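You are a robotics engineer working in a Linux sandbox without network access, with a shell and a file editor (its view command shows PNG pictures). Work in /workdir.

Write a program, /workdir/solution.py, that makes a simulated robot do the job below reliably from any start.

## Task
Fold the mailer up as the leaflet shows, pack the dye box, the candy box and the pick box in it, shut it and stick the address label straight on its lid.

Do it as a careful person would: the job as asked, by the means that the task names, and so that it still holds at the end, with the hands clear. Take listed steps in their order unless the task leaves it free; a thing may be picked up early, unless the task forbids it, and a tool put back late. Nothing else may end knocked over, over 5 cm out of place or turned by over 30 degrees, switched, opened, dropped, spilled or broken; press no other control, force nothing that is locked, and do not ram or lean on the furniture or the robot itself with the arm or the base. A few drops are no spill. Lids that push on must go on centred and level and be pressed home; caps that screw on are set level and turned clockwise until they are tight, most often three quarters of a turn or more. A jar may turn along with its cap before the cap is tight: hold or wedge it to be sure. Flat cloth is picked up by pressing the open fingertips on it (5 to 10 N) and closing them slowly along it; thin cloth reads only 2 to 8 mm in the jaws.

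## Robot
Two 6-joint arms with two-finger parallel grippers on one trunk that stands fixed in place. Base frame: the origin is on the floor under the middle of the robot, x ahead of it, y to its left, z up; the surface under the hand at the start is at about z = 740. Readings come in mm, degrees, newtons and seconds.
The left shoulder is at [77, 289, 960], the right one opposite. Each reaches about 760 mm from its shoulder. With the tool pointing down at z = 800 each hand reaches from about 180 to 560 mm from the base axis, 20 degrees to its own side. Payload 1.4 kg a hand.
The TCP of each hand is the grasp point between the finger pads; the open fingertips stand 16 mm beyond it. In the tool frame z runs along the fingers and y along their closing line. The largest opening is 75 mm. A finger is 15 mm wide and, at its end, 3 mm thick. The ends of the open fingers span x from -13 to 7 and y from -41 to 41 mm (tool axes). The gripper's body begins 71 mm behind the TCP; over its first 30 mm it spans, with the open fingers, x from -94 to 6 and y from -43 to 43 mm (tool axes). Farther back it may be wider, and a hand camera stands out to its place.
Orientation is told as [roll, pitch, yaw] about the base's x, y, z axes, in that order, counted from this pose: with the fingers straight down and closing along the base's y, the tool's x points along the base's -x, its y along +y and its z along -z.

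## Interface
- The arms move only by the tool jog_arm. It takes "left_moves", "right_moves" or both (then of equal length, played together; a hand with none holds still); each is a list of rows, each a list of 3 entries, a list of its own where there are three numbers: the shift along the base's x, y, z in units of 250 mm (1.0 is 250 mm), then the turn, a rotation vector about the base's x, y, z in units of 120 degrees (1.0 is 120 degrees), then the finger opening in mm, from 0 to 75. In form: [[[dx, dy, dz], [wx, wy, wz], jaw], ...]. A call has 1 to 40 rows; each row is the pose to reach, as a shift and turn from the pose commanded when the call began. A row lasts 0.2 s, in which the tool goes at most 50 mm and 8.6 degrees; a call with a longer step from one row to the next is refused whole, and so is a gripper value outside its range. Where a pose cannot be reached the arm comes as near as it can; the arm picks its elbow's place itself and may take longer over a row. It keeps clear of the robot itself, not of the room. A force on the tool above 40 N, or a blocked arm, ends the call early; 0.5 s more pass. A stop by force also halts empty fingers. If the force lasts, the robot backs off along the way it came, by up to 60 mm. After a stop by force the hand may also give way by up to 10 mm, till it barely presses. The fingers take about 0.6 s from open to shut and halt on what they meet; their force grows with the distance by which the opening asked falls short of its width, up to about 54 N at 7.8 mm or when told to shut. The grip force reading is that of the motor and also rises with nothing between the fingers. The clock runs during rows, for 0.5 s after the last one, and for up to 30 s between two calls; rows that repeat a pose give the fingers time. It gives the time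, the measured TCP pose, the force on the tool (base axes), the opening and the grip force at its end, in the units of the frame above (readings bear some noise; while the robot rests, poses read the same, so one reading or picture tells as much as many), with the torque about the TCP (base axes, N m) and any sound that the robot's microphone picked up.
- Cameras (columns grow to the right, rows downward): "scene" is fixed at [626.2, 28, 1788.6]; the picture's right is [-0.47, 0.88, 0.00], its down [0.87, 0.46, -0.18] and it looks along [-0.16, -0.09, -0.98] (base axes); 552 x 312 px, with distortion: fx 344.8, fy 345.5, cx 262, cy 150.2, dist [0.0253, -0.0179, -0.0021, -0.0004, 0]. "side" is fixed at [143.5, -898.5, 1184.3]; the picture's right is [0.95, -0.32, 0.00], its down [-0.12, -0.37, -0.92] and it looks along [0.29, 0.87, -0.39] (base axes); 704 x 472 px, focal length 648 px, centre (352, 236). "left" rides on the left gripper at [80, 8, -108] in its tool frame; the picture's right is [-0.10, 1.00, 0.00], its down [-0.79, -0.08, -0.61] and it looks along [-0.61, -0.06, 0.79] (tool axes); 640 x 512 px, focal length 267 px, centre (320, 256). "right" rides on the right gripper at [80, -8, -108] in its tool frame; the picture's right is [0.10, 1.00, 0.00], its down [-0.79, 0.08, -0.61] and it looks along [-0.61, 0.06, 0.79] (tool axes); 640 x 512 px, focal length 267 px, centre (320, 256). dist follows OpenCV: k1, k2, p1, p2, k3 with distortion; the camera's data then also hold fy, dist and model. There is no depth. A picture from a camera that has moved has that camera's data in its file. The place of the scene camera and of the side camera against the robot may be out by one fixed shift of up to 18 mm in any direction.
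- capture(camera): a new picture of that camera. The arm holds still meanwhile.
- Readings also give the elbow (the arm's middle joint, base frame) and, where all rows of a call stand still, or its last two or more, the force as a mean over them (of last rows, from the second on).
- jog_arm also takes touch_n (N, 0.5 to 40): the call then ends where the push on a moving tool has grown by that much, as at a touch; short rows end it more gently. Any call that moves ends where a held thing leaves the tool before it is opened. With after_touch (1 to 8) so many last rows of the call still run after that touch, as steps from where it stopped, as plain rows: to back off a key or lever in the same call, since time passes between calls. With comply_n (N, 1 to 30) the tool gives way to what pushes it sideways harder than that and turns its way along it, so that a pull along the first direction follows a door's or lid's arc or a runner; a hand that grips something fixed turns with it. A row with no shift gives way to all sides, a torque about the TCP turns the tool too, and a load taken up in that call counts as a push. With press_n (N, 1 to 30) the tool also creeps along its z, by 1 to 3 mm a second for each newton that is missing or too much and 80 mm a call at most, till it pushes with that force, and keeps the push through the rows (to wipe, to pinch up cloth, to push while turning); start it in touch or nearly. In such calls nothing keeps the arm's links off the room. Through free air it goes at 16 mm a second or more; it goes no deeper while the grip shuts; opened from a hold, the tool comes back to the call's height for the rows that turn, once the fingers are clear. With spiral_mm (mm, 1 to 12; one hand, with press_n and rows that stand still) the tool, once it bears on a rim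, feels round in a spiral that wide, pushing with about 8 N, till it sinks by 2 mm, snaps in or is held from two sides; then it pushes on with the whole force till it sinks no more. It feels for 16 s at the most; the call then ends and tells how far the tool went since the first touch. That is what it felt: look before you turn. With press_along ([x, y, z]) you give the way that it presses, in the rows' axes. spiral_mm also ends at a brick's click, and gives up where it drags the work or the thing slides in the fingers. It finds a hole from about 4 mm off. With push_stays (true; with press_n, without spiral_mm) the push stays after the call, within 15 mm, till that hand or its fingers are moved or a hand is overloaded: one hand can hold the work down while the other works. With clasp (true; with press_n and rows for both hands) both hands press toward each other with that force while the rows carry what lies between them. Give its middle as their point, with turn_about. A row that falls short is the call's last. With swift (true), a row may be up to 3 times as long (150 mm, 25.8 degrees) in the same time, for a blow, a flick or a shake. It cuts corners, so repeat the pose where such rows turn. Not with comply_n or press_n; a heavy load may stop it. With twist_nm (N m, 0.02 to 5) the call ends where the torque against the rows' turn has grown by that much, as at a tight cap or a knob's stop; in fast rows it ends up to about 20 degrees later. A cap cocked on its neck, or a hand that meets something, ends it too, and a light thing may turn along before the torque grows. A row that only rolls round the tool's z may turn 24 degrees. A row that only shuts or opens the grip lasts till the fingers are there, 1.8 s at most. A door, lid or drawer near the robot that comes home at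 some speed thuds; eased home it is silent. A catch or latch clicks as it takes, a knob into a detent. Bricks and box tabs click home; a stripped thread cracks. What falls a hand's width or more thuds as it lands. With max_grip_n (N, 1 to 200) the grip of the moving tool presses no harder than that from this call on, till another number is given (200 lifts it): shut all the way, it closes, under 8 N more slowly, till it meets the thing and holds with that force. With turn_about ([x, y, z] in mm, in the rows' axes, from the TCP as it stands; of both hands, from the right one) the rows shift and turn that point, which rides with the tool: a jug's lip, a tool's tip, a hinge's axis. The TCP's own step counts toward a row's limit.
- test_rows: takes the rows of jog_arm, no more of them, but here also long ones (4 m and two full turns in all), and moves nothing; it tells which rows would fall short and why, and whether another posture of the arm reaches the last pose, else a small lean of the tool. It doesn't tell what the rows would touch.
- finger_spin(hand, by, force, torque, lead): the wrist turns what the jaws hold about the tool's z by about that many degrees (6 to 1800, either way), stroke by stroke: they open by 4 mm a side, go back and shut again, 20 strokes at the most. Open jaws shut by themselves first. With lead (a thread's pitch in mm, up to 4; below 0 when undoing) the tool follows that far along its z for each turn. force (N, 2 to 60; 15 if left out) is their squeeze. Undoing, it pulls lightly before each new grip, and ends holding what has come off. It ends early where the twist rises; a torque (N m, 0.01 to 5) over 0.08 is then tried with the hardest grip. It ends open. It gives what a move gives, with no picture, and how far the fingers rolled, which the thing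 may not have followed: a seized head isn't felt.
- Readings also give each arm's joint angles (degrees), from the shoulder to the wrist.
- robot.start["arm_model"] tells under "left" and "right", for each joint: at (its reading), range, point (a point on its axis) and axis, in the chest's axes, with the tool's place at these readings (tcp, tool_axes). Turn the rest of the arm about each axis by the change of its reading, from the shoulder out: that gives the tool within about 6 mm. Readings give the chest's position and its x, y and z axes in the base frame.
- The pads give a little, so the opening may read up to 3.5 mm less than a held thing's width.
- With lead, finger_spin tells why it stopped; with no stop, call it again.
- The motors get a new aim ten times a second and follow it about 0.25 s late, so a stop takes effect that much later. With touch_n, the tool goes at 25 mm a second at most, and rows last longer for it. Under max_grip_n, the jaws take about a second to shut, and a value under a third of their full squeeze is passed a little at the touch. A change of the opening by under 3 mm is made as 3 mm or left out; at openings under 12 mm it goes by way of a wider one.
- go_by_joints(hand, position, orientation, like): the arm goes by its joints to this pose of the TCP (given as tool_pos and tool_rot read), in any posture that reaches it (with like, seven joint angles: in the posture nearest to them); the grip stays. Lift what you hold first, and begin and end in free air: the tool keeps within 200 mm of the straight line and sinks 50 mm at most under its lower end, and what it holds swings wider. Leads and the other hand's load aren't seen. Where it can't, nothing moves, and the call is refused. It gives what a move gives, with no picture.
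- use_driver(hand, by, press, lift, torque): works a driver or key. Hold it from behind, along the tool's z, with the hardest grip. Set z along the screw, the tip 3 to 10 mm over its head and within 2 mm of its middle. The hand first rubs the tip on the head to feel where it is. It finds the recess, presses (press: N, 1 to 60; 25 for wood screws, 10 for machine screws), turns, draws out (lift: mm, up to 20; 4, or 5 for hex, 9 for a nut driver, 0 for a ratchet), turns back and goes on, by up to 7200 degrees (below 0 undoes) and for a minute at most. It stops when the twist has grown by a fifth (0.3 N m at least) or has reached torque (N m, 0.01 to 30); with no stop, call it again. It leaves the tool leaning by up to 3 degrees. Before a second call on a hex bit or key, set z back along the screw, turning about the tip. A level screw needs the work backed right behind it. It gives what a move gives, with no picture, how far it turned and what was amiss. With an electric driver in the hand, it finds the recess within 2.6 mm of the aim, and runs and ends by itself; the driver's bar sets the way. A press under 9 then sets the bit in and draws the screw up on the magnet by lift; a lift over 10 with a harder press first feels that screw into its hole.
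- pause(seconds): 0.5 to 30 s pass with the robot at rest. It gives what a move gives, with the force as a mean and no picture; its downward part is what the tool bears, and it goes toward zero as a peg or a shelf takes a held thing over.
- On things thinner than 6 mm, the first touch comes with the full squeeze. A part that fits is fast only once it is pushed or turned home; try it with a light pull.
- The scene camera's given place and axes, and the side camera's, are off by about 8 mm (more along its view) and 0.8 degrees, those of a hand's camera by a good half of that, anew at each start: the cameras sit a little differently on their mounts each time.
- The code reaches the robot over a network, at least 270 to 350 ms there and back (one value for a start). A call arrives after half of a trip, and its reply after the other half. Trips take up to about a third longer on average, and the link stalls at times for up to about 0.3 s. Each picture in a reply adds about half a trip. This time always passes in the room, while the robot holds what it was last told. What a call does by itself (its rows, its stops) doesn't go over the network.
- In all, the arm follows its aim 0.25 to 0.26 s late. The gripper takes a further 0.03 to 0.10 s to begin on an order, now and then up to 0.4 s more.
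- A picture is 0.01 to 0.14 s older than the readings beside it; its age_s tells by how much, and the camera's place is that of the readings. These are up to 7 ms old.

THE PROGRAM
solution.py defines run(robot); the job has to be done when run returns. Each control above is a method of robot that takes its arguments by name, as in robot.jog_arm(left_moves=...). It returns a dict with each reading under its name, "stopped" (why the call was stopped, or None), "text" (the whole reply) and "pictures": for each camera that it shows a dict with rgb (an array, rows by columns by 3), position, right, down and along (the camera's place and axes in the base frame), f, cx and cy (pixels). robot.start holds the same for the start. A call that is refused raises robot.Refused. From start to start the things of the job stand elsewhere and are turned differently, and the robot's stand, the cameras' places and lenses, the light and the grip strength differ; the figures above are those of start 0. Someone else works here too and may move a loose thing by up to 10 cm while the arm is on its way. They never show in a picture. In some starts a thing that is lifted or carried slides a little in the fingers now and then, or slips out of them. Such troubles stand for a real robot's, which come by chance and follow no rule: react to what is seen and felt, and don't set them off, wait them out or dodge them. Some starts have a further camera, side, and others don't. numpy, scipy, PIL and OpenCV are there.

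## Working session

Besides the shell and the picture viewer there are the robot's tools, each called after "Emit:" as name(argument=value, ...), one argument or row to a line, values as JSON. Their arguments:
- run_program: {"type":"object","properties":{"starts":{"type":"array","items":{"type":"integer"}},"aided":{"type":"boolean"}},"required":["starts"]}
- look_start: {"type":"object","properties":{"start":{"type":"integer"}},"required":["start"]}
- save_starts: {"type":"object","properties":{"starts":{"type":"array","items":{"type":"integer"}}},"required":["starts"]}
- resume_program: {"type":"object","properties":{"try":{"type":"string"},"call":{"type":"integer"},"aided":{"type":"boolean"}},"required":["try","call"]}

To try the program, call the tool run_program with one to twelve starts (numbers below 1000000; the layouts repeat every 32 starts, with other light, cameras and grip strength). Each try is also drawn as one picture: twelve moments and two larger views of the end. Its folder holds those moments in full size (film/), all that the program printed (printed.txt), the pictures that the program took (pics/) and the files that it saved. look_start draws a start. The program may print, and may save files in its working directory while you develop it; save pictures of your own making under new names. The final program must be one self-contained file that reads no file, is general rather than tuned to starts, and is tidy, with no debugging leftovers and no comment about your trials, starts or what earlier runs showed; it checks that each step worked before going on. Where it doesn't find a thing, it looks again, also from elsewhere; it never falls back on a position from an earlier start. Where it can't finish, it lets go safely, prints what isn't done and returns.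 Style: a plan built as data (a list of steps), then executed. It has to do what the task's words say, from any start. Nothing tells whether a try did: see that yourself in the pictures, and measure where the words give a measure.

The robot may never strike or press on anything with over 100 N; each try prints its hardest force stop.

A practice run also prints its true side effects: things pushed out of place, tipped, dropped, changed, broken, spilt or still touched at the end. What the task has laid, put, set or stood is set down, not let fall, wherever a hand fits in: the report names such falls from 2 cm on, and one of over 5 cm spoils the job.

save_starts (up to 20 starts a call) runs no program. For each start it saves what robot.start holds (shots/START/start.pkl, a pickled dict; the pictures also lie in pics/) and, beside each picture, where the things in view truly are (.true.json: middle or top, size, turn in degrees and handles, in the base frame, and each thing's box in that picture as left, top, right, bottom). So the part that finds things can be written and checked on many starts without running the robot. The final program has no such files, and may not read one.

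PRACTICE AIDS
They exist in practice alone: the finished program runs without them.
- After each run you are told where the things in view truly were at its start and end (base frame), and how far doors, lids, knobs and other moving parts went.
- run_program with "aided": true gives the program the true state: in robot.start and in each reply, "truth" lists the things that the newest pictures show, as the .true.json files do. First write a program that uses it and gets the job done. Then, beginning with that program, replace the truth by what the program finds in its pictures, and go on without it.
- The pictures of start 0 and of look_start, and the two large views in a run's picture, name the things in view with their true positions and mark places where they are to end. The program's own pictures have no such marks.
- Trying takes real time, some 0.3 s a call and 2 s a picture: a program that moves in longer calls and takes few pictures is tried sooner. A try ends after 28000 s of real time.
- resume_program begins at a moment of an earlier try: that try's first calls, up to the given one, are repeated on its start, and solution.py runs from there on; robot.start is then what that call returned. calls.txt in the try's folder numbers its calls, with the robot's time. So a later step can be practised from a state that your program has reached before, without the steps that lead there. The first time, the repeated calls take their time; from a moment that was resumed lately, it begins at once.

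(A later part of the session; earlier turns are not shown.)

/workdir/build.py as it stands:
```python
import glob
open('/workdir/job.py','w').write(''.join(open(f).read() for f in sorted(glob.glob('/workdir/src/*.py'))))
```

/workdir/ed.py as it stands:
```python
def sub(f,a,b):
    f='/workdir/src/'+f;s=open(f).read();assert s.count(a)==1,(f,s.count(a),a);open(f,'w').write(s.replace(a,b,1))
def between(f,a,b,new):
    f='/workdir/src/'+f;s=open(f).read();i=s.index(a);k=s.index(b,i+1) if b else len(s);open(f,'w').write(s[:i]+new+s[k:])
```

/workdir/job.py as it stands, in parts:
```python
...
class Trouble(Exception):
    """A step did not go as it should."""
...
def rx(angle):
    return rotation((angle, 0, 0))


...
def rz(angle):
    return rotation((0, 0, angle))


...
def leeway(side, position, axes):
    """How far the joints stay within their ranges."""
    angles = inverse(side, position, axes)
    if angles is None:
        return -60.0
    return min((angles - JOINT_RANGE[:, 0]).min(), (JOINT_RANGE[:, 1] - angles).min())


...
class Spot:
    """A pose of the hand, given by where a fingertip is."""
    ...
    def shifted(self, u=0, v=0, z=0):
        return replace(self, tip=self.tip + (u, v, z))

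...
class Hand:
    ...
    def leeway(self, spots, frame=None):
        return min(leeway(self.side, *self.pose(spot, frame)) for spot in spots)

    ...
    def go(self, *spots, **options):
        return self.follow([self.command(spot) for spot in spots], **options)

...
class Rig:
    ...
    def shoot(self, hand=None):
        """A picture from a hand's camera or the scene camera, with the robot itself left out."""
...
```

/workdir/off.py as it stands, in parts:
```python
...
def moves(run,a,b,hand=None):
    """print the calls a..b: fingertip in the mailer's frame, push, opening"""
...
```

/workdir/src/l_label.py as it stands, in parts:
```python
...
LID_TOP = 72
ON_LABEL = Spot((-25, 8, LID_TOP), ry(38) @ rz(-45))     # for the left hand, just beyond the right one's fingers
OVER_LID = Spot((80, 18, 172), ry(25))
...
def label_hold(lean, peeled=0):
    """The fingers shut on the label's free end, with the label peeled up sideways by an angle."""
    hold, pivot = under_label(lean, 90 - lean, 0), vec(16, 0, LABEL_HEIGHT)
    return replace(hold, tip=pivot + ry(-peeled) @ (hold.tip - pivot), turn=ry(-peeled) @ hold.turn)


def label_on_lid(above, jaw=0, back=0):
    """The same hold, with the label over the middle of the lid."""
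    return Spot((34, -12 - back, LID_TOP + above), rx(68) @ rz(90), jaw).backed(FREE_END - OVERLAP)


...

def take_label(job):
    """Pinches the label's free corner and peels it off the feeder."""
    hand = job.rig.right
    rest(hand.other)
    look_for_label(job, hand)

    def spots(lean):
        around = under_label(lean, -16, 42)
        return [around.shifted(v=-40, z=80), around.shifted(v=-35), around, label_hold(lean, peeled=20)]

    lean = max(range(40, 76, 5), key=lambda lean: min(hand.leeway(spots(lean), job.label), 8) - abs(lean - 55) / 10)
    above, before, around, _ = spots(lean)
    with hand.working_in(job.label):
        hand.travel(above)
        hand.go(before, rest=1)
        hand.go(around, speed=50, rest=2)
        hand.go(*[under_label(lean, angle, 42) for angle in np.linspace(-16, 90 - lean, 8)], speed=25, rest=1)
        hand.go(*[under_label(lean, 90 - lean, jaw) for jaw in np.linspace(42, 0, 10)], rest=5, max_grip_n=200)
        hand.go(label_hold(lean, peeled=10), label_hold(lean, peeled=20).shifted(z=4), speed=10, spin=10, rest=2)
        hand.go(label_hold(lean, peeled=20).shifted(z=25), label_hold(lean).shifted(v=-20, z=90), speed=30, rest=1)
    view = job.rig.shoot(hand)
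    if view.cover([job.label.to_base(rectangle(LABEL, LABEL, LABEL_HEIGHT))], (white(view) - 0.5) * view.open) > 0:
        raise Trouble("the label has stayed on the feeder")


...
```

Emit:
run_program(
  starts=[74,81,94,95,114,122,103,117],
  aided=true,
)

```text
start 74: the program ran to its end; ended at 171 s after 91 calls; force stops 0; side effects: none; picture: runs/140_start74/film.png
truly, at the start (base frame, mm): mailer middle [358.0, -62.0, 741.0], turned -99.0 degrees; dye box middle [394.0, 256.0, 748.0], turned -81.0 degrees; mailer inside top [362.0, -63.0, 743.0], turned -99.0 degrees; candy box middle [494.0, 225.0, 748.0], turned 2.0 degrees; pick box middle [413.0, -400.0, 748.0], turned 53.0 degrees; address label middle [598.0, -321.0, 815.0], turned -117.0 degrees; mailer left front ear middle [287.0, 78.0, 741.0], turned to -0.0 degrees (shut 90.0, open 0.0); mailer left wall top middle [387.0, 112.0, 741.0], turned to 0.0 degrees (shut 90.0, open 0.0); mailer left outer wall middle [381.0, 74.0, 741.0], turned to -0.0 degrees (shut 90.0, open 0.0); mailer left inner wall middle [393.0, 149.0, 741.0], turned to 0.0 degrees (shut 90.0, open 0.0); mailer right wall top middle [329.0, -237.0, 741.0], turned to 0.0 degrees (shut 90.0, open 0.0); mailer right outer wall middle [335.0, -199.0, 741.0], turned to -0.0 degrees (shut 90.0, open 0.0); mailer right inner wall middle [323.0, -274.0, 741.0], turned to 0.0 degrees (shut 90.0, open 0.0); mailer right front ear middle [246.0, -172.0, 741.0], turned to -0.0 degrees (shut 90.0, open 0.0); mailer right back ear middle [429.0, -202.0, 741.0], turned to 0.0 degrees (shut 90.0, open 0.0); mailer front wall middle [266.0, -47.0, 741.0], turned to 0.0 degrees (shut 90.0, open 0.0)
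truly, at the end (base frame, mm): mailer middle [360.0, -64.0, 742.0], turned -99.0 degrees; dye box middle [394.0, 256.0, 748.0], turned -81.0 degrees; mailer inside top [364.0, -65.0, 743.0], turned -99.0 degrees; candy box middle [494.0, 225.0, 748.0], turned 2.0 degrees; pick box middle [413.0, -400.0, 748.0], turned 53.0 degrees; address label middle [458.0, -81.0, 744.0], turned -90.0 degrees; fresh egg middle [318.0, 356.0, 772.0], turned -90.0 degrees; fresh egg middle [390.0, 356.0, 772.0], turned -90.0 degrees; fresh egg middle [318.0, 418.0, 772.0], turned -90.0 degrees; fresh egg middle [390.0, 418.0, 772.0], turned -90.0 degrees; pulp tray middle [354.0, 418.0, 749.0], turned -90.0 degrees; mailer right inner wall middle [326.0, -276.0, 742.0], turned to -0.0 degrees (shut 90.0, open 0.0); fresh egg middle [318.0, 480.0, 772.0], turned -90.0 degrees; fresh egg middle [390.0, 480.0, 772.0], turned -90.0 degrees; mailer right wall top middle [332.0, -239.0, 742.0], turned to -0.0 degrees (shut 90.0, open 0.0); mailer right outer wall middle [338.0, -201.0, 742.0], turned to 0.1 degrees (shut 90.0, open 0.0)
truly, parts that move: mailer left front ear turns from 90 (shut) to 0 (open) degrees: -0 at the start, -0 to -0 on the way, -0 at the end; mailer left wall top turns from 90 (shut) to 0 (open) degrees: 0 at the start, 0 to 0 on the way, 0 at the end; mailer left outer wall turns from 90 (shut) to 0 (open) degrees: -0 at the start, -0 to -0 on the way, 0 at the end; mailer left inner wall turns from 90 (shut) to 0 (open) degrees: 0 at the start, 0 to 0 on the way, 0 at the end; mailer right wall top turns from 90 (shut) to 0 (open) degrees: 0 at the start, 0 to 0 on the way, -0 at the end; mailer right outer wall turns from 90 (shut) to 0 (open) degrees: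 -0 at the start, -0 to 0.1 on the way, 0.1 at the end; mailer right inner wall turns from 90 (shut) to 0 (open) degrees: 0 at the start, 0 to 0 on the way, -0 at the end; mailer right front ear turns from 90 (shut) to 0 (open) degrees: -0 at the start, -0 to 0.2 on the way, 0.2 at the end
0:n49 lean 75
   [ 2 -1 3] j0.0 [ 4 -4 3] j0.0 [ 1 -2 3] j0.0 [ 1 1 -4] j0.0 [ 0 1 -4] j0.0 [ 1 0 -3] j0.0 [ 2 1 -3] j0.0
  taken [-24. -12. 168.] y1 t9 z[161, 176];1:n65   over [ 1.  8. 61.] y0 t10 z[46, 76];  down [ 2.  8. 12.] y1 t3 z[3, 21];  held [ 1.  9. 12.] y0 t0 z[3, 21];  end [1. 9. 4.] y0 t0 z[3, 6];2:n89 end M 351,-63,-100 d-9,1,-1  real 283

start 81: the program ran to its end; ended at 158 s after 88 calls; force stops 0; side effects: none; picture: runs/140_start81/film.png
truly, at the start (base frame, mm): mailer middle [417.0, -70.0, 741.0], turned -64.0 degrees; dye box middle [339.0, 260.0, 748.0], turned -129.0 degrees; mailer inside top [421.0, -68.0, 743.0], turned -64.0 degrees; candy box middle [452.0, 275.0, 748.0], turned -16.0 degrees; pick box middle [337.0, -327.0, 748.0], turned -145.0 degrees; address label middle [631.0, -251.0, 815.0], turned -73.0 degrees; mailer left front ear middle [278.0, 2.0, 741.0], turned to -0.0 degrees (shut 90.0, open 0.0); mailer left inner wall middle [322.0, 122.0, 741.0], turned to 0.0 degrees (shut 90.0, open 0.0); mailer left wall top middle [339.0, 88.0, 741.0], turned to 0.0 degrees (shut 90.0, open 0.0); mailer front wall middle [333.0, -112.0, 741.0], turned to 0.0 degrees (shut 90.0, open 0.0); mailer left outer wall middle [356.0, 54.0, 741.0], turned to -0.0 degrees (shut 90.0, open 0.0); mailer right front ear middle [390.0, -224.0, 741.0], turned to -0.0 degrees (shut 90.0, open 0.0); mailer left back ear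 middle [445.0, 84.0, 741.0], turned to 0.0 degrees (shut 90.0, open 0.0); mailer right outer wall middle [479.0, -194.0, 741.0], turned to -0.0 degrees (shut 90.0, open 0.0); mailer right wall top middle [496.0, -229.0, 741.0], turned to 0.0 degrees (shut 90.0, open 0.0); mailer back wall middle [502.0, -29.0, 741.0], turned to -0.0 degrees (shut 90.0, open 0.0)
truly, at the end (base frame, mm): mailer middle [418.0, -70.0, 741.0], turned -64.0 degrees; dye box middle [339.0, 260.0, 748.0], turned -129.0 degrees; mailer inside top [422.0, -69.0, 743.0], turned -64.0 degrees; candy box middle [452.0, 275.0, 748.0], turned -16.0 degrees; pick box middle [337.0, -327.0, 748.0], turned -145.0 degrees; address label middle [465.0, -51.0, 744.0], turned -90.0 degrees; fresh egg middle [318.0, 406.0, 772.0], turned -90.0 degrees; fresh egg middle [390.0, 406.0, 772.0], turned -90.0 degrees; fresh egg middle [318.0, 468.0, 772.0], turned -90.0 degrees; fresh egg middle [390.0, 468.0, 772.0], turned -90.0 degrees; pulp tray middle [354.0, 468.0, 749.0], turned -90.0 degrees; mailer right front ear middle [390.0, -225.0, 742.0], turned to 0.0 degrees (shut 90.0, open 0.0); fresh egg middle [318.0, 530.0, 772.0], turned -90.0 degrees; fresh egg middle [390.0, 530.0, 772.0], turned -90.0 degrees; mailer right inner wall middle [512.0, -263.0, 742.0], turned to -0.0 degrees (shut 90.0, open 0.0); mailer right wall top middle [496.0, -229.0, 742.0], turned to -0.0 degrees (shut 90.0, open 0.0)
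truly, parts that move: mailer left front ear turns from 90 (shut) to 0 (open) degrees: -0 at the start, -0 to -0 on the way, -0 at the end; mailer left inner wall turns from 90 (shut) to 0 (open) degrees: 0 at the start, 0 to 0 on the way, 0 at the end; mailer left wall top turns from 90 (shut) to 0 (open) degrees: 0 at the start, 0 to 0 on the way, 0 at the end; mailer front wall turns from 90 (shut) to 0 (open) degrees: 0 at the start, 0 to 0 on the way, 0 at the end; mailer left outer wall turns from 90 (shut) to 0 (open) degrees: -0 at the start, -0 to -0 on the way, 0 at the end; mailer right front ear turns from 90 (shut) to 0 (open) degrees: -0 at the start, -0 to -0 on the way, 0 at the end; mailer left back ear turns from 90 (shut) to 0 (open) degrees: 0 at the start, 0 to 0 on the way, 0 at the end; mailer right outer wall turns from 90 (shut) to 0 (open) degrees: -0 at the start, -0 to -0 on the way, 0 at the end
0:n47 lean 75
   [ 0 -1 0] j0.0 [0 0 2] j0.0 [ 1 10 -3] j0.0 [ 0 2 -4] j0.0 [ 0 3 -4] j0.0 [ 1 2 -5] j0.0 [ 0 2 -3] j0.0
  taken [-20. -26. 158.] y-1 t26 z[137, 179];1:n63   over [-0. -9. 46.] y0 t45 z[12, 79];  down [ 2. -2. 12.] y0 t0 z[3, 20];  held [ 2. -2. 12.] y0 t0 z[3, 20];  end [ 2. -2.  4.] y0 t0 z[3, 5];2:n86 end M 422,-71,-64 d4,-1,0  real 250

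start 94: the program ran to its end; ended at 159 s after 85 calls; force stops 0; side effects: none; picture: runs/140_start94/film.png
truly, at the start (base frame, mm): mailer middle [432.0, 31.0, 741.0], turned -89.0 degrees; dye box middle [293.0, 299.0, 748.0], turned -114.0 degrees; mailer inside top [436.0, 31.0, 743.0], turned -89.0 degrees; candy box middle [564.0, 330.0, 748.0], turned 77.0 degrees; pick box middle [403.0, -301.0, 748.0], turned -86.0 degrees; address label middle [575.0, -278.0, 815.0], turned -76.0 degrees; mailer left front ear middle [337.0, 155.0, 741.0], turned to -0.0 degrees (shut 90.0, open 0.0); mailer front wall middle [339.0, 28.0, 741.0], turned to 0.0 degrees (shut 90.0, open 0.0); mailer left outer wall middle [429.0, 169.0, 741.0], turned to -0.0 degrees (shut 90.0, open 0.0); mailer right front ear middle [343.0, -98.0, 741.0], turned to -0.0 degrees (shut 90.0, open 0.0); mailer left wall top middle [428.0, 208.0, 741.0], turned to 0.0 degrees (shut 90.0, open 0.0); mailer left inner wall middle [427.0, 245.0, 741.0], turned to 0.0 degrees (shut 90.0, open 0.0); mailer right wall top middle [436.0, -146.0, 741.0], turned to 0.0 degrees (shut 90.0, open 0.0); mailer right outer wall middle [436.0, -108.0, 741.0], turned to -0.0 degrees (shut 90.0, open 0.0); mailer right inner wall middle [437.0, -184.0, 741.0], turned to 0.0 degrees (shut 90.0, open 0.0); mailer left back ear middle [522.0, 159.0, 741.0], turned to 0.0 degrees (shut 90.0, open 0.0)
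truly, at the end (base frame, mm): mailer middle [433.0, 31.0, 741.0], turned -89.0 degrees; dye box middle [293.0, 299.0, 748.0], turned -114.0 degrees; mailer inside top [437.0, 31.0, 743.0], turned -89.0 degrees; candy box middle [564.0, 330.0, 748.0], turned 77.0 degrees; pick box middle [403.0, -301.0, 748.0], turned -86.0 degrees; address label middle [485.0, 27.0, 744.0], turned -91.0 degrees; fresh egg middle [318.0, 456.0, 772.0], turned -90.0 degrees; fresh egg middle [390.0, 456.0, 772.0], turned -90.0 degrees; mailer left inner wall middle [429.0, 246.0, 742.0], turned to -0.0 degrees (shut 90.0, open 0.0); fresh egg middle [318.0, 518.0, 772.0], turned -90.0 degrees; fresh egg middle [390.0, 518.0, 772.0], turned -90.0 degrees; mailer left wall top middle [430.0, 208.0, 742.0], turned to -0.0 degrees (shut 90.0, open 0.0); pulp tray middle [354.0, 518.0, 749.0], turned -90.0 degrees; mailer left front ear middle [338.0, 156.0, 742.0], turned to -0.0 degrees (shut 90.0, open 0.0); mailer right inner wall middle [438.0, -183.0, 742.0], turned to -0.0 degrees (shut 90.0, open 0.0); mailer left outer wall middle [431.0, 170.0, 742.0], turned to 0.0 degrees (shut 90.0, open 0.0)
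truly, parts that move: mailer left front ear turns from 90 (shut) to 0 (open) degrees: -0 at the start, -0 to -0 on the way, -0 at the end; mailer front wall turns from 90 (shut) to 0 (open) degrees: 0 at the start, 0 to 0 on the way, 0 at the end; mailer left outer wall turns from 90 (shut) to 0 (open) degrees: -0 at the start, -0 to -0 on the way, 0 at the end; mailer right front ear turns from 90 (shut) to 0 (open) degrees: -0 at the start, -0 to -0 on the way, -0 at the end; mailer left wall top turns from 90 (shut) to 0 (open) degrees: 0 at the start, 0 to 0 on the way, -0 at the end; mailer left inner wall turns from 90 (shut) to 0 (open) degrees: 0 at the start, 0 to 0 on the way, -0 at the end; mailer right wall top turns from 90 (shut) to 0 (open) degrees: 0 at the start, 0 to 0 on the way, -0 at the end; mailer right outer wall turns from 90 (shut) to 0 (open) degrees: -0 at the start, -0 to -0 on the way, 0 at the end
0:n45 lean 70
   [-1 -3 5] j0.0 [1 1 2] j0.0 [1 0 3] j0.0 [ 0 1 -3] j0.0 [ 0 -1 -2] j0.0 [ 1 2 -4] j0.0 [ 0 2 -4] j0.0
  taken [-12. -20. 157.] y-4 t35 z[130, 185];1:n61   over [ 8. -1. 41.] y4 t43 z[7, 76];  down [ 8.  8. 12.] y-1 t0 z[3, 21];  held [ 9.  8. 12.] y-1 t0 z[3, 21];  end [8. 8. 4.] y-1 t0 z[3, 5];2:n83 end M 427,33,-88 d-6,2,1  real 228

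start 95: the program ran to its end; ended at 168 s after 93 calls; force stops 0; side effects: none; picture: runs/140_start95/film.png
truly, at the start (base frame, mm): mailer middle [339.0, -15.0, 741.0], turned -75.0 degrees; dye box middle [251.0, 311.0, 748.0], turned -152.0 degrees; mailer inside top [343.0, -14.0, 743.0], turned -75.0 degrees; candy box middle [364.0, 309.0, 748.0], turned 137.0 degrees; pick box middle [271.0, -282.0, 748.0], turned 162.0 degrees; address label middle [481.0, -283.0, 815.0], turned -83.0 degrees; mailer left outer wall middle [303.0, 119.0, 741.0], turned to -0.0 degrees (shut 90.0, open 0.0); mailer right outer wall middle [374.0, -149.0, 741.0], turned to -0.0 degrees (shut 90.0, open 0.0); mailer right wall top middle [384.0, -186.0, 741.0], turned to 0.0 degrees (shut 90.0, open 0.0); mailer left wall top middle [294.0, 156.0, 741.0], turned to 0.0 degrees (shut 90.0, open 0.0); mailer right inner wall middle [394.0, -223.0, 741.0], turned to 0.0 degrees (shut 90.0, open 0.0); mailer right front ear middle [282.0, -161.0, 741.0], turned to -0.0 degrees (shut 90.0, open 0.0); mailer left back ear middle [396.0, 131.0, 741.0], turned to 0.0 degrees (shut 90.0, open 0.0); mailer left inner wall middle [284.0, 192.0, 741.0], turned to 0.0 degrees (shut 90.0, open 0.0); mailer left front ear middle [217.0, 83.0, 741.0], turned to -0.0 degrees (shut 90.0, open 0.0); mailer right back ear middle [461.0, -114.0, 741.0], turned to 0.0 degrees (shut 90.0, open 0.0)
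truly, at the end (base frame, mm): mailer middle [340.0, -15.0, 742.0], turned -75.0 degrees; dye box middle [251.0, 311.0, 748.0], turned -152.0 degrees; mailer inside top [343.0, -14.0, 743.0], turned -75.0 degrees; candy box middle [364.0, 309.0, 748.0], turned 137.0 degrees; pick box middle [271.0, -282.0, 748.0], turned 162.0 degrees; address label middle [450.0, 10.0, 743.0], turned -88.0 degrees; fresh egg middle [340.0, 406.0, 772.0], turned -90.0 degrees; fresh egg middle [268.0, 406.0, 772.0], turned -90.0 degrees; fresh egg middle [340.0, 468.0, 772.0], turned -90.0 degrees; fresh egg middle [268.0, 468.0, 772.0], turned -90.0 degrees; pulp tray middle [304.0, 468.0, 749.0], turned -90.0 degrees; mailer right inner wall middle [395.0, -222.0, 742.0], turned to -0.0 degrees (shut 90.0, open 0.0); mailer left inner wall middle [284.0, 193.0, 742.0], turned to -0.0 degrees (shut 90.0, open 0.0); label feeder middle [516.0, -279.0, 777.0], turned -83.0 degrees; fresh egg middle [340.0, 530.0, 772.0], turned -90.0 degrees; mailer right wall top middle [385.0, -186.0, 742.0], turned to -0.0 degrees (shut 90.0, open 0.0)
truly, parts that move: mailer left outer wall turns from 90 (shut) to 0 (open) degrees: -0 at the start, -0 to -0 on the way, 0 at the end; mailer right outer wall turns from 90 (shut) to 0 (open) degrees: -0 at the start, -0 to -0 on the way, 0 at the end; mailer right wall top turns from 90 (shut) to 0 (open) degrees: 0 at the start, 0 to 0 on the way, -0 at the end; mailer left wall top turns from 90 (shut) to 0 (open) degrees: 0 at the start, 0 to 0 on the way, 0 at the end; mailer right inner wall turns from 90 (shut) to 0 (open) degrees: 0 at the start, 0 to 0 on the way, -0 at the end; mailer right front ear turns from 90 (shut) to 0 (open)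 degrees: -0 at the start, -0 to -0 on the way, 0 at the end; mailer left back ear turns from 90 (shut) to 0 (open) degrees: 0 at the start, 0 to 0 on the way, 0 at the end; mailer left inner wall turns from 90 (shut) to 0 (open) degrees: 0 at the start, 0 to 0 on the way, -0 at the end
0:n51 lean 60
   [0 2 2] j0.4 [1 3 2] j0.4 [0 0 2] j0.4 [ 2 0 -5] j0.4 [ 0 2 -3] j0.4 [ 0 1 -4] j0.4 [ 1 0 -3] j0.4
  taken [-17. -21. 176.] y4 t29 z[152, 199];1:n67   over [ 4.  2. 66.] y4 t26 z[45, 88];  down [ 6.  1. 17.] y4 t25 z[3, 31];  held [ 6.  4. 13.] y2 t4 z[3, 23];  end [6. 4. 3.] y2 t0 z[3, 4];2:n91 end M 337,-13,-75 d-3,2,-0  real 252

start 114: the program ran to its end; ended at 160 s after 91 calls; force stops 0; side effects: none; picture: runs/140_start114/film.png
truly, at the start (base frame, mm): mailer middle [354.0, -52.0, 741.0], turned -74.0 degrees; dye box middle [370.0, 246.0, 748.0], turned -12.0 degrees; mailer inside top [357.0, -51.0, 743.0], turned -74.0 degrees; candy box middle [491.0, 242.0, 748.0], turned -127.0 degrees; pick box middle [468.0, -352.0, 748.0], turned 160.0 degrees; address label middle [573.0, -320.0, 815.0], turned -86.0 degrees; mailer left front ear middle [230.0, 43.0, 741.0], turned to -0.0 degrees (shut 90.0, open 0.0); mailer left outer wall middle [315.0, 81.0, 741.0], turned to -0.0 degrees (shut 90.0, open 0.0); mailer left wall top middle [305.0, 118.0, 741.0], turned to 0.0 degrees (shut 90.0, open 0.0); mailer left inner wall middle [294.0, 154.0, 741.0], turned to 0.0 degrees (shut 90.0, open 0.0); mailer left back ear middle [408.0, 95.0, 741.0], turned to 0.0 degrees (shut 90.0, open 0.0); mailer front wall middle [263.0, -78.0, 741.0], turned to 0.0 degrees (shut 90.0, open 0.0); mailer back wall middle [444.0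, -27.0, 741.0], turned to -0.0 degrees (shut 90.0, open 0.0); mailer left lid wing middle [500.0, 112.0, 741.0], turned to 0.0 degrees (shut 90.0, open 0.0); mailer right front ear middle [299.0, -199.0, 741.0], turned to -0.0 degrees (shut 90.0, open 0.0); mailer lid middle [533.0, -1.0, 741.0], turned to -0.0 degrees (shut 90.0, open 0.0)
truly, at the end (base frame, mm): mailer middle [355.0, -53.0, 742.0], turned -74.0 degrees; dye box middle [370.0, 246.0, 748.0], turned -12.0 degrees; mailer inside top [358.0, -52.0, 743.0], turned -74.0 degrees; candy box middle [491.0, 242.0, 748.0], turned -127.0 degrees; pick box middle [468.0, -352.0, 748.0], turned 160.0 degrees; address label middle [451.0, -30.0, 743.0], turned -88.0 degrees; fresh egg middle [318.0, 406.0, 772.0], turned -90.0 degrees; fresh egg middle [390.0, 406.0, 772.0], turned -90.0 degrees; fresh egg middle [318.0, 468.0, 772.0], turned -90.0 degrees; fresh egg middle [390.0, 468.0, 772.0], turned -90.0 degrees; mailer right inner wall middle [415.0, -259.0, 742.0], turned to -0.0 degrees (shut 90.0, open 0.0); pulp tray middle [354.0, 468.0, 749.0], turned -90.0 degrees; mailer right wall top middle [404.0, -223.0, 742.0], turned to -0.0 degrees (shut 90.0, open 0.0); mailer right front ear middle [301.0, -200.0, 742.0], turned to 0.0 degrees (shut 90.0, open 0.0); fresh egg middle [318.0, 530.0, 772.0], turned -90.0 degrees; fresh egg middle [390.0, 530.0, 772.0], turned -90.0 degrees
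truly, parts that move: mailer left front ear turns from 90 (shut) to 0 (open) degrees: -0 at the start, -0 to -0 on the way, -0 at the end; mailer left outer wall turns from 90 (shut) to 0 (open) degrees: -0 at the start, -0 to -0 on the way, 0 at the end; mailer left wall top turns from 90 (shut) to 0 (open) degrees: 0 at the start, 0 to 0 on the way, 0 at the end; mailer left inner wall turns from 90 (shut) to 0 (open) degrees: 0 at the start, 0 to 0 on the way, 0 at the end; mailer left back ear turns from 90 (shut) to 0 (open) degrees: 0 at the start, 0 to 0 on the way, 0 at the end; mailer front wall turns from 90 (shut) to 0 (open) degrees: 0 at the start, 0 to 0 on the way, -0 at the end; mailer back wall turns from 90 (shut) to 0 (open) degrees: -0 at the start, -0 to -0 on the way, -0 at the end; mailer left lid wing turns from 90 (shut) to 0 (open) degrees: 0 at the start, 0 to 0 on the way, 0 at the end
0:n51 lean 70
   [0 2 2] j0.0 [2 3 1] j0.0 [ 0 -2 5] j0.0 [ 1 0 -3] j0.0 [ 0 2 -4] j0.0 [ 1 2 -4] j0.0 [ 1 2 -3] j0.0
  taken [-22. -18. 176.] y2 t25 z[155, 196];1:n67   over [-1.  4. 64.] y3 t12 z[51, 76];  down [ 1.  4. 13.] y2 t8 z[3, 23];  held [ 1.  5. 13.] y2 t4 z[3, 23];  end [0. 5. 3.] y2 t0 z[3, 4];2:n89 end M 353,-56,-74 d-2,-3,-0  real 233

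start 122: the program ran to its end; ended at 159 s after 89 calls; force stops 0; side effects: none; picture: runs/140_start122/film.png
truly, at the start (base frame, mm): mailer middle [371.0, -60.0, 741.0], turned -111.0 degrees; dye box middle [516.0, 242.0, 748.0], turned -37.0 degrees; mailer inside top [375.0, -61.0, 743.0], turned -111.0 degrees; candy box middle [326.0, 183.0, 748.0], turned 8.0 degrees; pick box middle [283.0, -394.0, 748.0], turned 111.0 degrees; address label middle [616.0, -345.0, 815.0], turned -111.0 degrees; mailer left front ear middle [328.0, 91.0, 741.0], turned to -0.0 degrees (shut 90.0, open 0.0); mailer right wall top middle [309.0, -226.0, 741.0], turned to 0.0 degrees (shut 90.0, open 0.0); mailer right inner wall middle [295.0, -261.0, 741.0], turned to 0.0 degrees (shut 90.0, open 0.0); mailer right outer wall middle [322.0, -190.0, 741.0], turned to -0.0 degrees (shut 90.0, open 0.0); mailer right back ear middle [413.0, -211.0, 741.0], turned to 0.0 degrees (shut 90.0, open 0.0); mailer left outer wall middle [419.0, 70.0, 741.0], turned to -0.0 degrees (shut 90.0, open 0.0); mailer left wall top middle [433.0, 105.0, 741.0], turned to 0.0 degrees (shut 90.0, open 0.0); mailer front wall middle [283.0, -27.0, 741.0], turned to 0.0 degrees (shut 90.0, open 0.0); mailer left inner wall middle [446.0, 141.0, 741.0], turned to 0.0 degrees (shut 90.0, open 0.0); mailer right lid wing middle [504.0, -236.0, 741.0], turned to 0.0 degrees (shut 90.0, open 0.0)
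truly, at the end (base frame, mm): mailer middle [371.0, -60.0, 742.0], turned -110.0 degrees; dye box middle [516.0, 242.0, 748.0], turned -37.0 degrees; mailer inside top [375.0, -62.0, 743.0], turned -110.0 degrees; candy box middle [326.0, 183.0, 748.0], turned 8.0 degrees; pick box middle [283.0, -394.0, 748.0], turned 111.0 degrees; address label middle [450.0, -92.0, 743.0], turned -89.0 degrees; fresh egg middle [318.0, 356.0, 772.0], turned -90.0 degrees; fresh egg middle [390.0, 356.0, 772.0], turned -90.0 degrees; fresh egg middle [318.0, 418.0, 772.0], turned -90.0 degrees; fresh egg middle [390.0, 418.0, 772.0], turned -90.0 degrees; pulp tray middle [354.0, 418.0, 749.0], turned -90.0 degrees; fresh egg middle [318.0, 480.0, 772.0], turned -90.0 degrees; mailer right inner wall middle [296.0, -262.0, 742.0], turned to -0.0 degrees (shut 90.0, open 0.0); fresh egg middle [390.0, 480.0, 772.0], turned -90.0 degrees; mailer right wall top middle [310.0, -226.0, 742.0], turned to -0.0 degrees (shut 90.0, open 0.0); mailer right back ear middle [414.0, -211.0, 742.0], turned to 0.0 degrees (shut 90.0, open 0.0)
truly, parts that move: mailer left front ear turns from 90 (shut) to 0 (open) degrees: -0 at the start, -0 to -0 on the way, -0 at the end; mailer right wall top turns from 90 (shut) to 0 (open) degrees: 0 at the start, 0 to 0 on the way, -0 at the end; mailer right inner wall turns from 90 (shut) to 0 (open) degrees: 0 at the start, 0 to 0 on the way, -0 at the end; mailer right outer wall turns from 90 (shut) to 0 (open) degrees: -0 at the start, -0 to -0 on the way, 0 at the end; mailer right back ear turns from 90 (shut) to 0 (open) degrees: 0 at the start, 0 to 0 on the way, 0 at the end; mailer left outer wall turns from 90 (shut) to 0 (open) degrees: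 -0 at the start, -0 to -0 on the way, 0 at the end; mailer left wall top turns from 90 (shut) to 0 (open) degrees: 0 at the start, 0 to 0 on the way, -0 at the end; mailer front wall turns from 90 (shut) to 0 (open) degrees: 0 at the start, 0 to 0 on the way, -0 at the end
0:n47 lean 75
   [1 0 4] j0.0 [ 2 -3 3] j0.0 [ 3 -3 1] j0.3 [ 3 8 -8] j0.3 [ 0 0 -4] j0.0 [ 1 0 -3] j0.0 [ 1 0 -3] j0.0
  taken [-20. -22. 177.] y4 t36 z[148, 206];1:n63   over [ 2.  5. 65.] y3 t17 z[51, 79];  down [ 3.  4. 13.] y2 t15 z[3, 24];  held [ 3.  5. 14.] y1 t8 z[3, 25];  end [3. 5. 3.] y1 t0 z[3, 4];2:n87 end M 368,-59,-111 d-3,1,-1  real 253

start 103: the program ran to its end; ended at 162 s after 89 calls; force stops 0; side effects: none; picture: runs/140_start103/film.png
truly, at the start (base frame, mm): mailer middle [313.0, -97.0, 741.0], turned -90.0 degrees; dye box middle [461.0, 221.0, 748.0], turned 178.0 degrees; mailer inside top [317.0, -97.0, 743.0], turned -90.0 degrees; candy box middle [470.0, 99.0, 748.0], turned -94.0 degrees; pick box middle [462.0, -398.0, 748.0], turned -116.0 degrees; address label middle [569.0, -409.0, 815.0], turned -86.0 degrees; fresh egg middle [268.0, 431.0, 772.0], turned -90.0 degrees; fresh egg middle [268.0, 369.0, 772.0], turned -90.0 degrees; fresh egg middle [340.0, 431.0, 772.0], turned -90.0 degrees; fresh egg middle [340.0, 369.0, 772.0], turned -90.0 degrees; fresh egg middle [268.0, 307.0, 772.0], turned -90.0 degrees; pulp tray middle [304.0, 369.0, 749.0], turned -90.0 degrees; fresh egg middle [340.0, 307.0, 772.0], turned -90.0 degrees; rack handle middle [257.0, 506.0, 762.0], turned -90.0 degrees; water beaker middle [382.0, 488.0, 773.0], turned -90.0 degrees; cooker lid middle [487.0, 378.0, 778.0], turned -88.0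 degrees
truly, at the end (base frame, mm): mailer middle [315.0, -95.0, 742.0], turned -91.0 degrees; dye box middle [461.0, 221.0, 748.0], turned 178.0 degrees; mailer inside top [319.0, -95.0, 743.0], turned -91.0 degrees; candy box middle [470.0, 99.0, 748.0], turned -94.0 degrees; pick box middle [462.0, -398.0, 748.0], turned -116.0 degrees; address label middle [458.0, -98.0, 744.0], turned -89.0 degrees; fresh egg middle [340.0, 369.0, 772.0], turned -90.0 degrees; fresh egg middle [340.0, 307.0, 772.0], turned -90.0 degrees; fresh egg middle [268.0, 369.0, 772.0], turned -90.0 degrees; fresh egg middle [268.0, 307.0, 772.0], turned -90.0 degrees; fresh egg middle [340.0, 431.0, 772.0], turned -90.0 degrees; pulp tray middle [304.0, 369.0, 749.0], turned -90.0 degrees; fresh egg middle [268.0, 431.0, 772.0], turned -90.0 degrees; mailer right inner wall middle [313.0, -310.0, 742.0], turned to -0.0 degrees (shut 90.0, open 0.0); mailer right wall top middle [313.0, -272.0, 742.0], turned to -0.0 degrees (shut 90.0, open 0.0); cooker lid middle [487.0, 378.0, 778.0], turned -88.0 degrees
truly, parts that move: mailer left inner wall turns from 90 (shut) to 0 (open) degrees: 0 at the start, 0 to 0 on the way, 0 at the end; mailer right inner wall turns from 90 (shut) to 0 (open) degrees: 0 at the start, 0 to 0 on the way, -0 at the end; mailer right wall top turns from 90 (shut) to 0 (open) degrees: 0 at the start, 0 to 0 on the way, -0 at the end; mailer right outer wall turns from 90 (shut) to 0 (open) degrees: -0 at the start, -0 to -0 on the way, 0 at the end; mailer right back ear turns from 90 (shut) to 0 (open) degrees: 0 at the start, 0 to 0 on the way, 0 at the end; mailer right lid wing turns from 90 (shut) to 0 (open) degrees: 0 at the start, 0 to 0.1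 on the way, 0.1 at the end; mailer left outer wall turns from 90 (shut) to 0 (open) degrees: -0 at the start, -0 to -0 on the way, -0 at the end; mailer left back ear turns from 90 (shut) to 0 (open) degrees: 0 at the start, 0 to 0 on the way, 0 at the end
0:n47 lean 75
   [-1 0 3] j0.0 [2 4 1] j0.0 [ 2 10 -7] j0.0 [ 2 4 -4] j0.0 [ 0 0 -4] j0.0 [ 0 1 -4] j0.0 [ 1 0 -2] j0.0
  taken [-11. -22. 152.] y5 t34 z[121, 183];1:n63   over [ 7. -1. 41.] y6 t47 z[4, 79];  down [ 8.  8. 12.] y1 t0 z[3, 20];  held [ 8.  9. 12.] y1 t0 z[3, 20];  end [7. 8. 4.] y1 t0 z[3, 5];2:n87 end M 307,-92,-90 d-8,3,1  real 263

start 117: the program ran to its end; ended at 161 s after 89 calls; force stops 0; side effects: none; picture: runs/140_start117/film.png
truly, at the start (base frame, mm): mailer middle [451.0, -50.0, 741.0], turned -105.0 degrees; dye box middle [407.0, 215.0, 748.0], turned -179.0 degrees; mailer inside top [455.0, -51.0, 743.0], turned -105.0 degrees; candy box middle [524.0, 254.0, 748.0], turned -17.0 degrees; pick box middle [507.0, -326.0, 748.0], turned 22.0 degrees; address label middle [652.0, -317.0, 815.0], turned -74.0 degrees; mailer left front ear middle [393.0, 96.0, 741.0], turned to -0.0 degrees (shut 90.0, open 0.0); mailer front wall middle [360.0, -26.0, 741.0], turned to 0.0 degrees (shut 90.0, open 0.0); mailer left outer wall middle [486.0, 84.0, 741.0], turned to -0.0 degrees (shut 90.0, open 0.0); mailer left wall top middle [496.0, 121.0, 741.0], turned to 0.0 degrees (shut 90.0, open 0.0); mailer left inner wall middle [505.0, 157.0, 741.0], turned to 0.0 degrees (shut 90.0, open 0.0); mailer right front ear middle [329.0, -149.0, 741.0], turned to -0.0 degrees (shut 90.0, open 0.0); mailer left back ear middle [572.0, 48.0, 741.0], turned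 to 0.0 degrees (shut 90.0, open 0.0); mailer back wall middle [542.0, -74.0, 741.0], turned to -0.0 degrees (shut 90.0, open 0.0); mailer right outer wall middle [415.0, -184.0, 741.0], turned to -0.0 degrees (shut 90.0, open 0.0); fresh egg middle [418.0, 406.0, 772.0], turned -90.0 degrees
truly, at the end (base frame, mm): mailer middle [453.0, -49.0, 742.0], turned -105.0 degrees; dye box middle [407.0, 215.0, 748.0], turned -179.0 degrees; mailer inside top [457.0, -50.0, 743.0], turned -105.0 degrees; candy box middle [524.0, 254.0, 748.0], turned -17.0 degrees; pick box middle [507.0, -326.0, 748.0], turned 22.0 degrees; address label middle [503.0, -65.0, 744.0], turned -91.0 degrees; fresh egg middle [418.0, 406.0, 772.0], turned -90.0 degrees; mailer right inner wall middle [397.0, -256.0, 742.0], turned to -0.0 degrees (shut 90.0, open 0.0); fresh egg middle [418.0, 468.0, 772.0], turned -90.0 degrees; fresh egg middle [490.0, 406.0, 772.0], turned -90.0 degrees; mailer right wall top middle [407.0, -220.0, 742.0], turned to -0.0 degrees (shut 90.0, open 0.0); pulp tray middle [454.0, 468.0, 749.0], turned -90.0 degrees; fresh egg middle [490.0, 468.0, 772.0], turned -90.0 degrees; fresh egg middle [418.0, 530.0, 772.0], turned -90.0 degrees; mailer right outer wall middle [417.0, -183.0, 742.0], turned to 0.0 degrees (shut 90.0, open 0.0); mailer right front ear middle [331.0, -147.0, 741.0], turned to -0.0 degrees (shut 90.0, open 0.0)
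truly, parts that move: mailer left front ear turns from 90 (shut) to 0 (open) degrees: -0 at the start, -0 to -0 on the way, -0 at the end; mailer front wall turns from 90 (shut) to 0 (open) degrees: 0 at the start, 0 to 0 on the way, -0 at the end; mailer left outer wall turns from 90 (shut) to 0 (open) degrees: -0 at the start, -0 to -0 on the way, 0 at the end; mailer left wall top turns from 90 (shut) to 0 (open) degrees: 0 at the start, 0 to 0 on the way, -0 at the end; mailer left inner wall turns from 90 (shut) to 0 (open) degrees: 0 at the start, 0 to 0 on the way, 0 at the end; mailer right front ear turns from 90 (shut) to 0 (open) degrees: -0 at the start, -0 to -0 on the way, -0 at the end; mailer left back ear turns from 90 (shut) to 0 (open) degrees: 0 at the start, 0 to 0 on the way, 0 at the end; mailer back wall turns from 90 (shut) to 0 (open) degrees: -0 at the start, -0 to 0.2 on the way, 0 at the end
0:n47 lean 75
   [-2 -3 4] j0.0 [-1 -2 3] j0.0 [-2 -3 2] j0.0 [ 1 2 -3] j0.0 [ 0 3 -3] j0.0 [ 1 2 -4] j0.0 [ 1 2 -3] j0.0
  taken [-14. -26. 151.] y4 t35 z[120, 182];1:n63   over [ 4. -4. 42.] y5 t48 z[4, 80];  down [ 4.  5. 12.] y-1 t2 z[3, 22];  held [ 4.  5. 12.] y-1 t2 z[3, 21];  end [4. 5. 4.] y-1 t2 z[3, 5];2:n87 end M 450,-49,-104 d-3,0,1  real 241
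```

```bash
cd /workdir; python3 - <<'E'
from ed import *
sub('l_label.py','Spot((34, -12 - back, LID_TOP + above), rx(68) @ rz(90), jaw)','Spot((34, -17 - back, LID_TOP + above), rx(58) @ rz(90), jaw)')
sub('l_label.py','ON_LABEL = Spot((-25, 8, LID_TOP)','ON_LABEL = Spot((-25, 3, LID_TOP)')
sub('l_label.py','key=lambda lean: min(hand.leeway(spots(lean), job.label), 8) - abs(lean - 55) / 10)','key=lambda lean: min(hand.leeway(spots(lean), job.label), 1) + lean / 20)')
between('l_label.py','        hand.go(label_hold(lean, peeled=10)','    view = job.rig.shoot(hand)','''        peel(hand, lean)
''')
sub('l_label.py','def take_label(job):','''def peel(hand, lean):
    """Rolls the pinched corner up sideways and draws the label off after it, without lifting the feeder."""
    for peeled in (20, 32):
        hold = label_hold(lean, peeled)
        hand.go(label_hold(lean, peeled / 2), hold.shifted(z=4), speed=10, spin=10, rest=2)
        hand.go(hold.shifted(-3, 0, 12), hold.shifted(-8, 0, 22), hold.shifted(-14, 0, 32), speed=25, rest=2)
        if hand.force < 11:
            hand.go(hold.shifted(-22, 0, 45), label_hold(lean).shifted(-22, -20, 90), speed=30, rest=1)
            return
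    hand.go(label_hold(lean), speed=20)
    raise Trouble("the label does not come off the feeder")


def take_label(job):''')
E
python3 build.py; cat src/g_place.py; cat > t.py <<'E'
from off import *
moves('138_start97',497,530)
moves('138_start122',48,58)
E
python3 t.py | cut -c1-150
```

```text
# ---------------------------------------------------------------- choosing places

LOCAL = Frame(0, 0, 0)
SLAB = vec(174, TABLE + 120)    # the arms keep off the robot's foot up to this edge: x and z


def clearance(beside, above):
    """The least distance from a block, of points that are so far beside it and above it; negative within it."""
    return (np.hypot(np.maximum(beside, 0), np.maximum(above, 0)) + np.minimum(np.maximum(beside, above), 0)).min()


class Demand:
    """What some work asks of a place: that the hands reach its spots, and room for them and for what they work on."""

    def __init__(self, job, spots, body, foot, avoid=None, obstacles=None):
        self.table, self.body, self.obstacles = job.table, body, obstacles
        self.avoid = avoid or job.table.clear_of([box_outline(*box) for box in job.boxes.items()])
        self.poses = [(hand.side, *hand.pose(spot, LOCAL)) for hand, spot in spots]
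        hands = np.vstack([np.vstack(gripper_parts(spot.jaw)) @ axes.T + position - LOCAL.origin
                           for (_, spot), (_, position, axes) in zip(spots, self.poses)])
        self.hands = hands[hands[:, 2] < max(150, hands[:, 2].min() + 1)]
        self.low = np.vstack([points[points[:, 2] < BOX_HEIGHT + 20] for points in (body, hands)])
        self.foot = np.vstack([foot, *(hand.mirror @ spot.tip for hand, spot in spots if spot.tip[2] < 6)])

    def margins(self, place):
        """How much there is to spare, in degrees of the joints' ranges or in units of 4 mm."""
        axes, shift, table = place.axes, vec(place.x, place.y, 0), self.table
        reach = min(leeway(side, axes @ position + shift, axes @ turn) for side, position, turn in self.poses)
        body, hands, low, foot = map(place.to_base, (self.body, self.hands, self.low, self.foot))
        lengths = (clearance(table.room(hands), self.hands[:, 2] - CLUTTER), table.room(body).min() + 8,
                   clearance(self.avoid(low), self.low[:, 2] - BOX_HEIGHT) + 8, table.inset(foot).min() + 8,
                   table.inset(body).min() + 110, clearance(*(hands[:, ::2] - SLAB).T))
        if self.obstacles is not None:
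            lengths += (min(gap(self.obstacles, side, axes @ position + shift, axes @ turn, 70) for side, position, turn in self.poses),)
        return np.r_[reach, vec(*lengths) / 4]

    def allows(self, place):
        """Whether the hands get to their spots at all."""
        reach, things, _, _, _, _, slab, *card = self.margins(place)
        return min(reach - 2, things + 5, slab, *card) > 0

    def cost(self, place):
        margins = self.margins(place)
        return float((np.maximum(0, 8 - margins) ** 2 + 40 * np.maximum(0, 2 - margins)).sum())


def mailer_demand(job, spots, mailer=None, avoid=None):
    body = dense((mailer or job.mailer).changed((0, 0, 0)).polygons()) - LOCAL.origin
    return Demand(job, spots, body[body[:, 2] < CLUTTER + 10], rectangle(200, 90, shift=14), avoid)


def best_station(job, demand, near):
    """The best place for the mailer, facing the robot and not needlessly far from a given one."""
    def score(values):
        place = Frame(*values)
        return -demand.cost(place) - (place.distance(near) / 60) ** 2 - ((place.yaw + 90) / 8) ** 2

    grid = corners(job.table.front + np.arange(50, 300, 25), range(-150, 151, 30), range(-126, -53, 12))
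    return Frame(*climb(score, max(grid, key=score), (12, 15, 6))[0])


def blend(keys, step=15):
    """Places along a way through these (x, y, yaw), about so many mm or a third as many degrees apart."""
    legs = [np.linspace(a, b, 2 + int(np.abs((b - a) * (1, 1, 3)).max() / step))[1:] for a, b in zip(keys, keys[1:])]
    return np.vstack(legs)


def route(job, goal):
    """A way for the flat blank to a place, turning about its middle where there is most room."""
    middle, mailer = vec(0, 63, 0), job.mailer
    outline = (dense([panel.outline for panel in PANELS.values()], 25) - middle) @ (1, 1j, 0)
    start, end = mailer.to_base(middle)[:2], goal.to_base(middle)[:2]
    short = wrap(goal.yaw - mailer.yaw)

    def cost(way):
        points = (way[:, :2] @ (1, 1j))[:, None] + np.exp(1j * np.radians(way[:, 2:])) * outline
        points = np.dstack([points.real, points.imag])
        tight = np.maximum(0, 25 - job.table.room(points).min(axis=1))
        overhang = np.maximum(0, -20 - job.table.inset(points).min(axis=1))
        return tight.max() ** 2 + (tight ** 2).sum() / 20 + overhang.max() ** 2 / 100 + 3 * len(way)

    vias = [(start + end) / 2, *(end + corners(range(-120, 41, 20), range(-150, 151, 30)))]
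    ways = [blend([vec(*start, mailer.yaw), vec(*via, mailer.yaw + share * turn),
                   vec(*via, mailer.yaw + (1 - share) * turn), vec(*end, mailer.yaw + turn)])
            for turn in (short, short - math.copysign(360, short)) if abs(turn) < 230 for via in vias for share in (0, 0.25, 0.5)]
    return [Frame(*(way[:2] - (rz(way[2]) @ middle)[:2]), wrap(way[2])) for way in min(ways, key=cost)]


def carry(job, hand, spot, way):
    """Takes the mailer along a way by the hold that the hand has on it."""
    if way:
        goals = [hand.command(spot.shifted(z=3), place) for place in [job.mailer] + way]
        job.mailer.put(way[-1])
        hand.follow(goals + [hand.command(spot)], speed=80, spin=25, rest=1)


def straight_way(start, goal):
    return [Frame(*values) for values in blend([vec(start.x, start.y, start.yaw), vec(goal.x, goal.y, goal.yaw)], 30)]


def way_to_station(job, spots):
    """The way to a better place for the work at these spots; empty if the present one will do."""
    demand = mailer_demand(job, spots)
    goal = best_station(job, demand, job.mailer)
    return [] if demand.cost(job.mailer) < demand.cost(goal) + 6 else straight_way(job.mailer, goal)
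497 1042 travel:412  l tip [372.  -69.7 200.5] jaw 0.0 push [ 0. -0. -2.] F [-3.  0. -2.] r tip [  61.8 -113.2  169.5] jaw 0.0 push [-1.  2. -3.] F [-
499 1045 travel:412  r tip [308.4 -66.  198.9] jaw 0.0 push [-1. -4.  2.] F [-3.  1. -1.]  
500 1047 travel:412  r tip [313.4 -77.8 100.8] jaw 74.9 push [-0.  1. -5.] F [0. 0. 1.]  
502 1051 travel:412  r tip [ 303.2 -101.7   85.9] jaw 65.0 push [ 1. -0.  1.] F [ 1. -1. -1.]  
504 1053 miss:464  r tip [ 303.5 -104.5   28.4] jaw 65.0 push [ 2.  2. -6.] F [ 0. -1.  0.]  
505 1055 take_box:1969  r tip [ 303.9 -102.3    6.3] jaw 65.0 push [ 2.  2. -7.] F [-1. -1.  2.]  
506 1060 take_box:1970  r tip [ 303.8 -101.7    5.9] jaw 0.0 push [ 1.  1. -3.] F [0. 0. 1.]  
507 1062 grip:418  r tip [ 304.2 -101.7    5.9] jaw 65.0 push [ 1.  1. -2.] F [-2. -0.  1.]  
508 1064 take_box:1974  r tip [302.5 -99.3  84.6] jaw 65.0 push [-1. -3.  8.] F [-1. -0. -2.]  
509 1067 travel:412  r tip [  59.7 -108.   170.7] jaw 0.0 push [-0. -1.  0.] F [-1. -2. -1.]  
511 1072 travel:412  r tip [ 10.8 -56.7 150.5] jaw 0.0 push [-0. -1. -1.] F [-4. -3. -1.]  
513 1076 travel:412  r tip [305.9 -69.4 199.8] jaw 0.0 push [ 0. -2.  0.] F [-4.  1. -1.]  
514 1078 travel:412  r tip [311.8 -77.5 100.1] jaw 74.5 push [ 0.  0. -3.] F [-1. -0.  1.]  
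516 1080 travel:412  r tip [ 306.6 -103.3  204.3] jaw 74.5 push [ 1. -0.  5.] F [-0. -0. -2.]  
518 1084 travel:412  r tip [ 388.5 -149.6  101. ] jaw 74.5 push [ 0.  1. -7.] F [ 1. -1.  1.]  
520 1089 travel:412  r tip [ 378.  -170.5   86.1] jaw 64.6 push [-2.  0.  0.] F [-0.  2.  1.]  
522 1093 travel:412  r tip [ 387.4 -149.    99.2] jaw 74.5 push [ 1. -0. -0.] F [-1.  0.  1.]  
524 1099 travel:412  r tip [ 379.3 -169.8   85.4] jaw 64.6 push [-3. -0. -1.] F [-2.  2.  0.]  
526 1103 travel:412  r tip [ 387.3 -149.   100.5] jaw 74.5 push [ 1. -0. -4.] F [1. 1. 1.]  
528 1109 travel:412  r tip [ 377.8 -169.9   85.6] jaw 64.6 push [-1.  0.  1.] F [-1.  3.  2.]  
530 1113 travel:412  r tip [ 387.  -148.7  101.1] jaw 74.5 push [ 1.  0. -7.] F [ 0. -0.  1.]  
48 86 travel:412  r tip [400.1 -29.5 100.7] jaw 75.1 push [ 1.  1. -5.] F [-1.  0.  1.]  
50 90 travel:412  r tip [389.1 -50.9  83.6] jaw 65.0 push [ 1.  1. -0.] F [ 3. -2. -1.]  
52 92 miss:464  r tip [389.8 -50.3  27.9] jaw 65.0 push [-1.  1. -9.] F [-0.  0.  1.]  
53 94 take_box:1969  r tip [384.8 -54.7  11.3] jaw 64.4 push [ -2.   6. -43.] F [-6. -6. 37.]  
54 99 take_box:1970  r tip [377.6 -34.2  12. ] jaw 0.0 push [  1.  -1. -30.] F [ 2. -0. 31.]  
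55 100 grip:418  r tip [383.8 -47.7  15.3] jaw 47.8 push [0. 0. 0.] F [ 0. -3. 18.]  stopped in row 1 (right hand): the force
57 102 nudge:421  l tip [337.8  -1.9 204.5] jaw 75.1 push [-0. -0.  3.] F [-3. -0. -2.] r tip [382.9 -47.8  15.5] jaw 47.8 push [ 0.  0. -0.] F [-0. -
58 103 grip:418   
```

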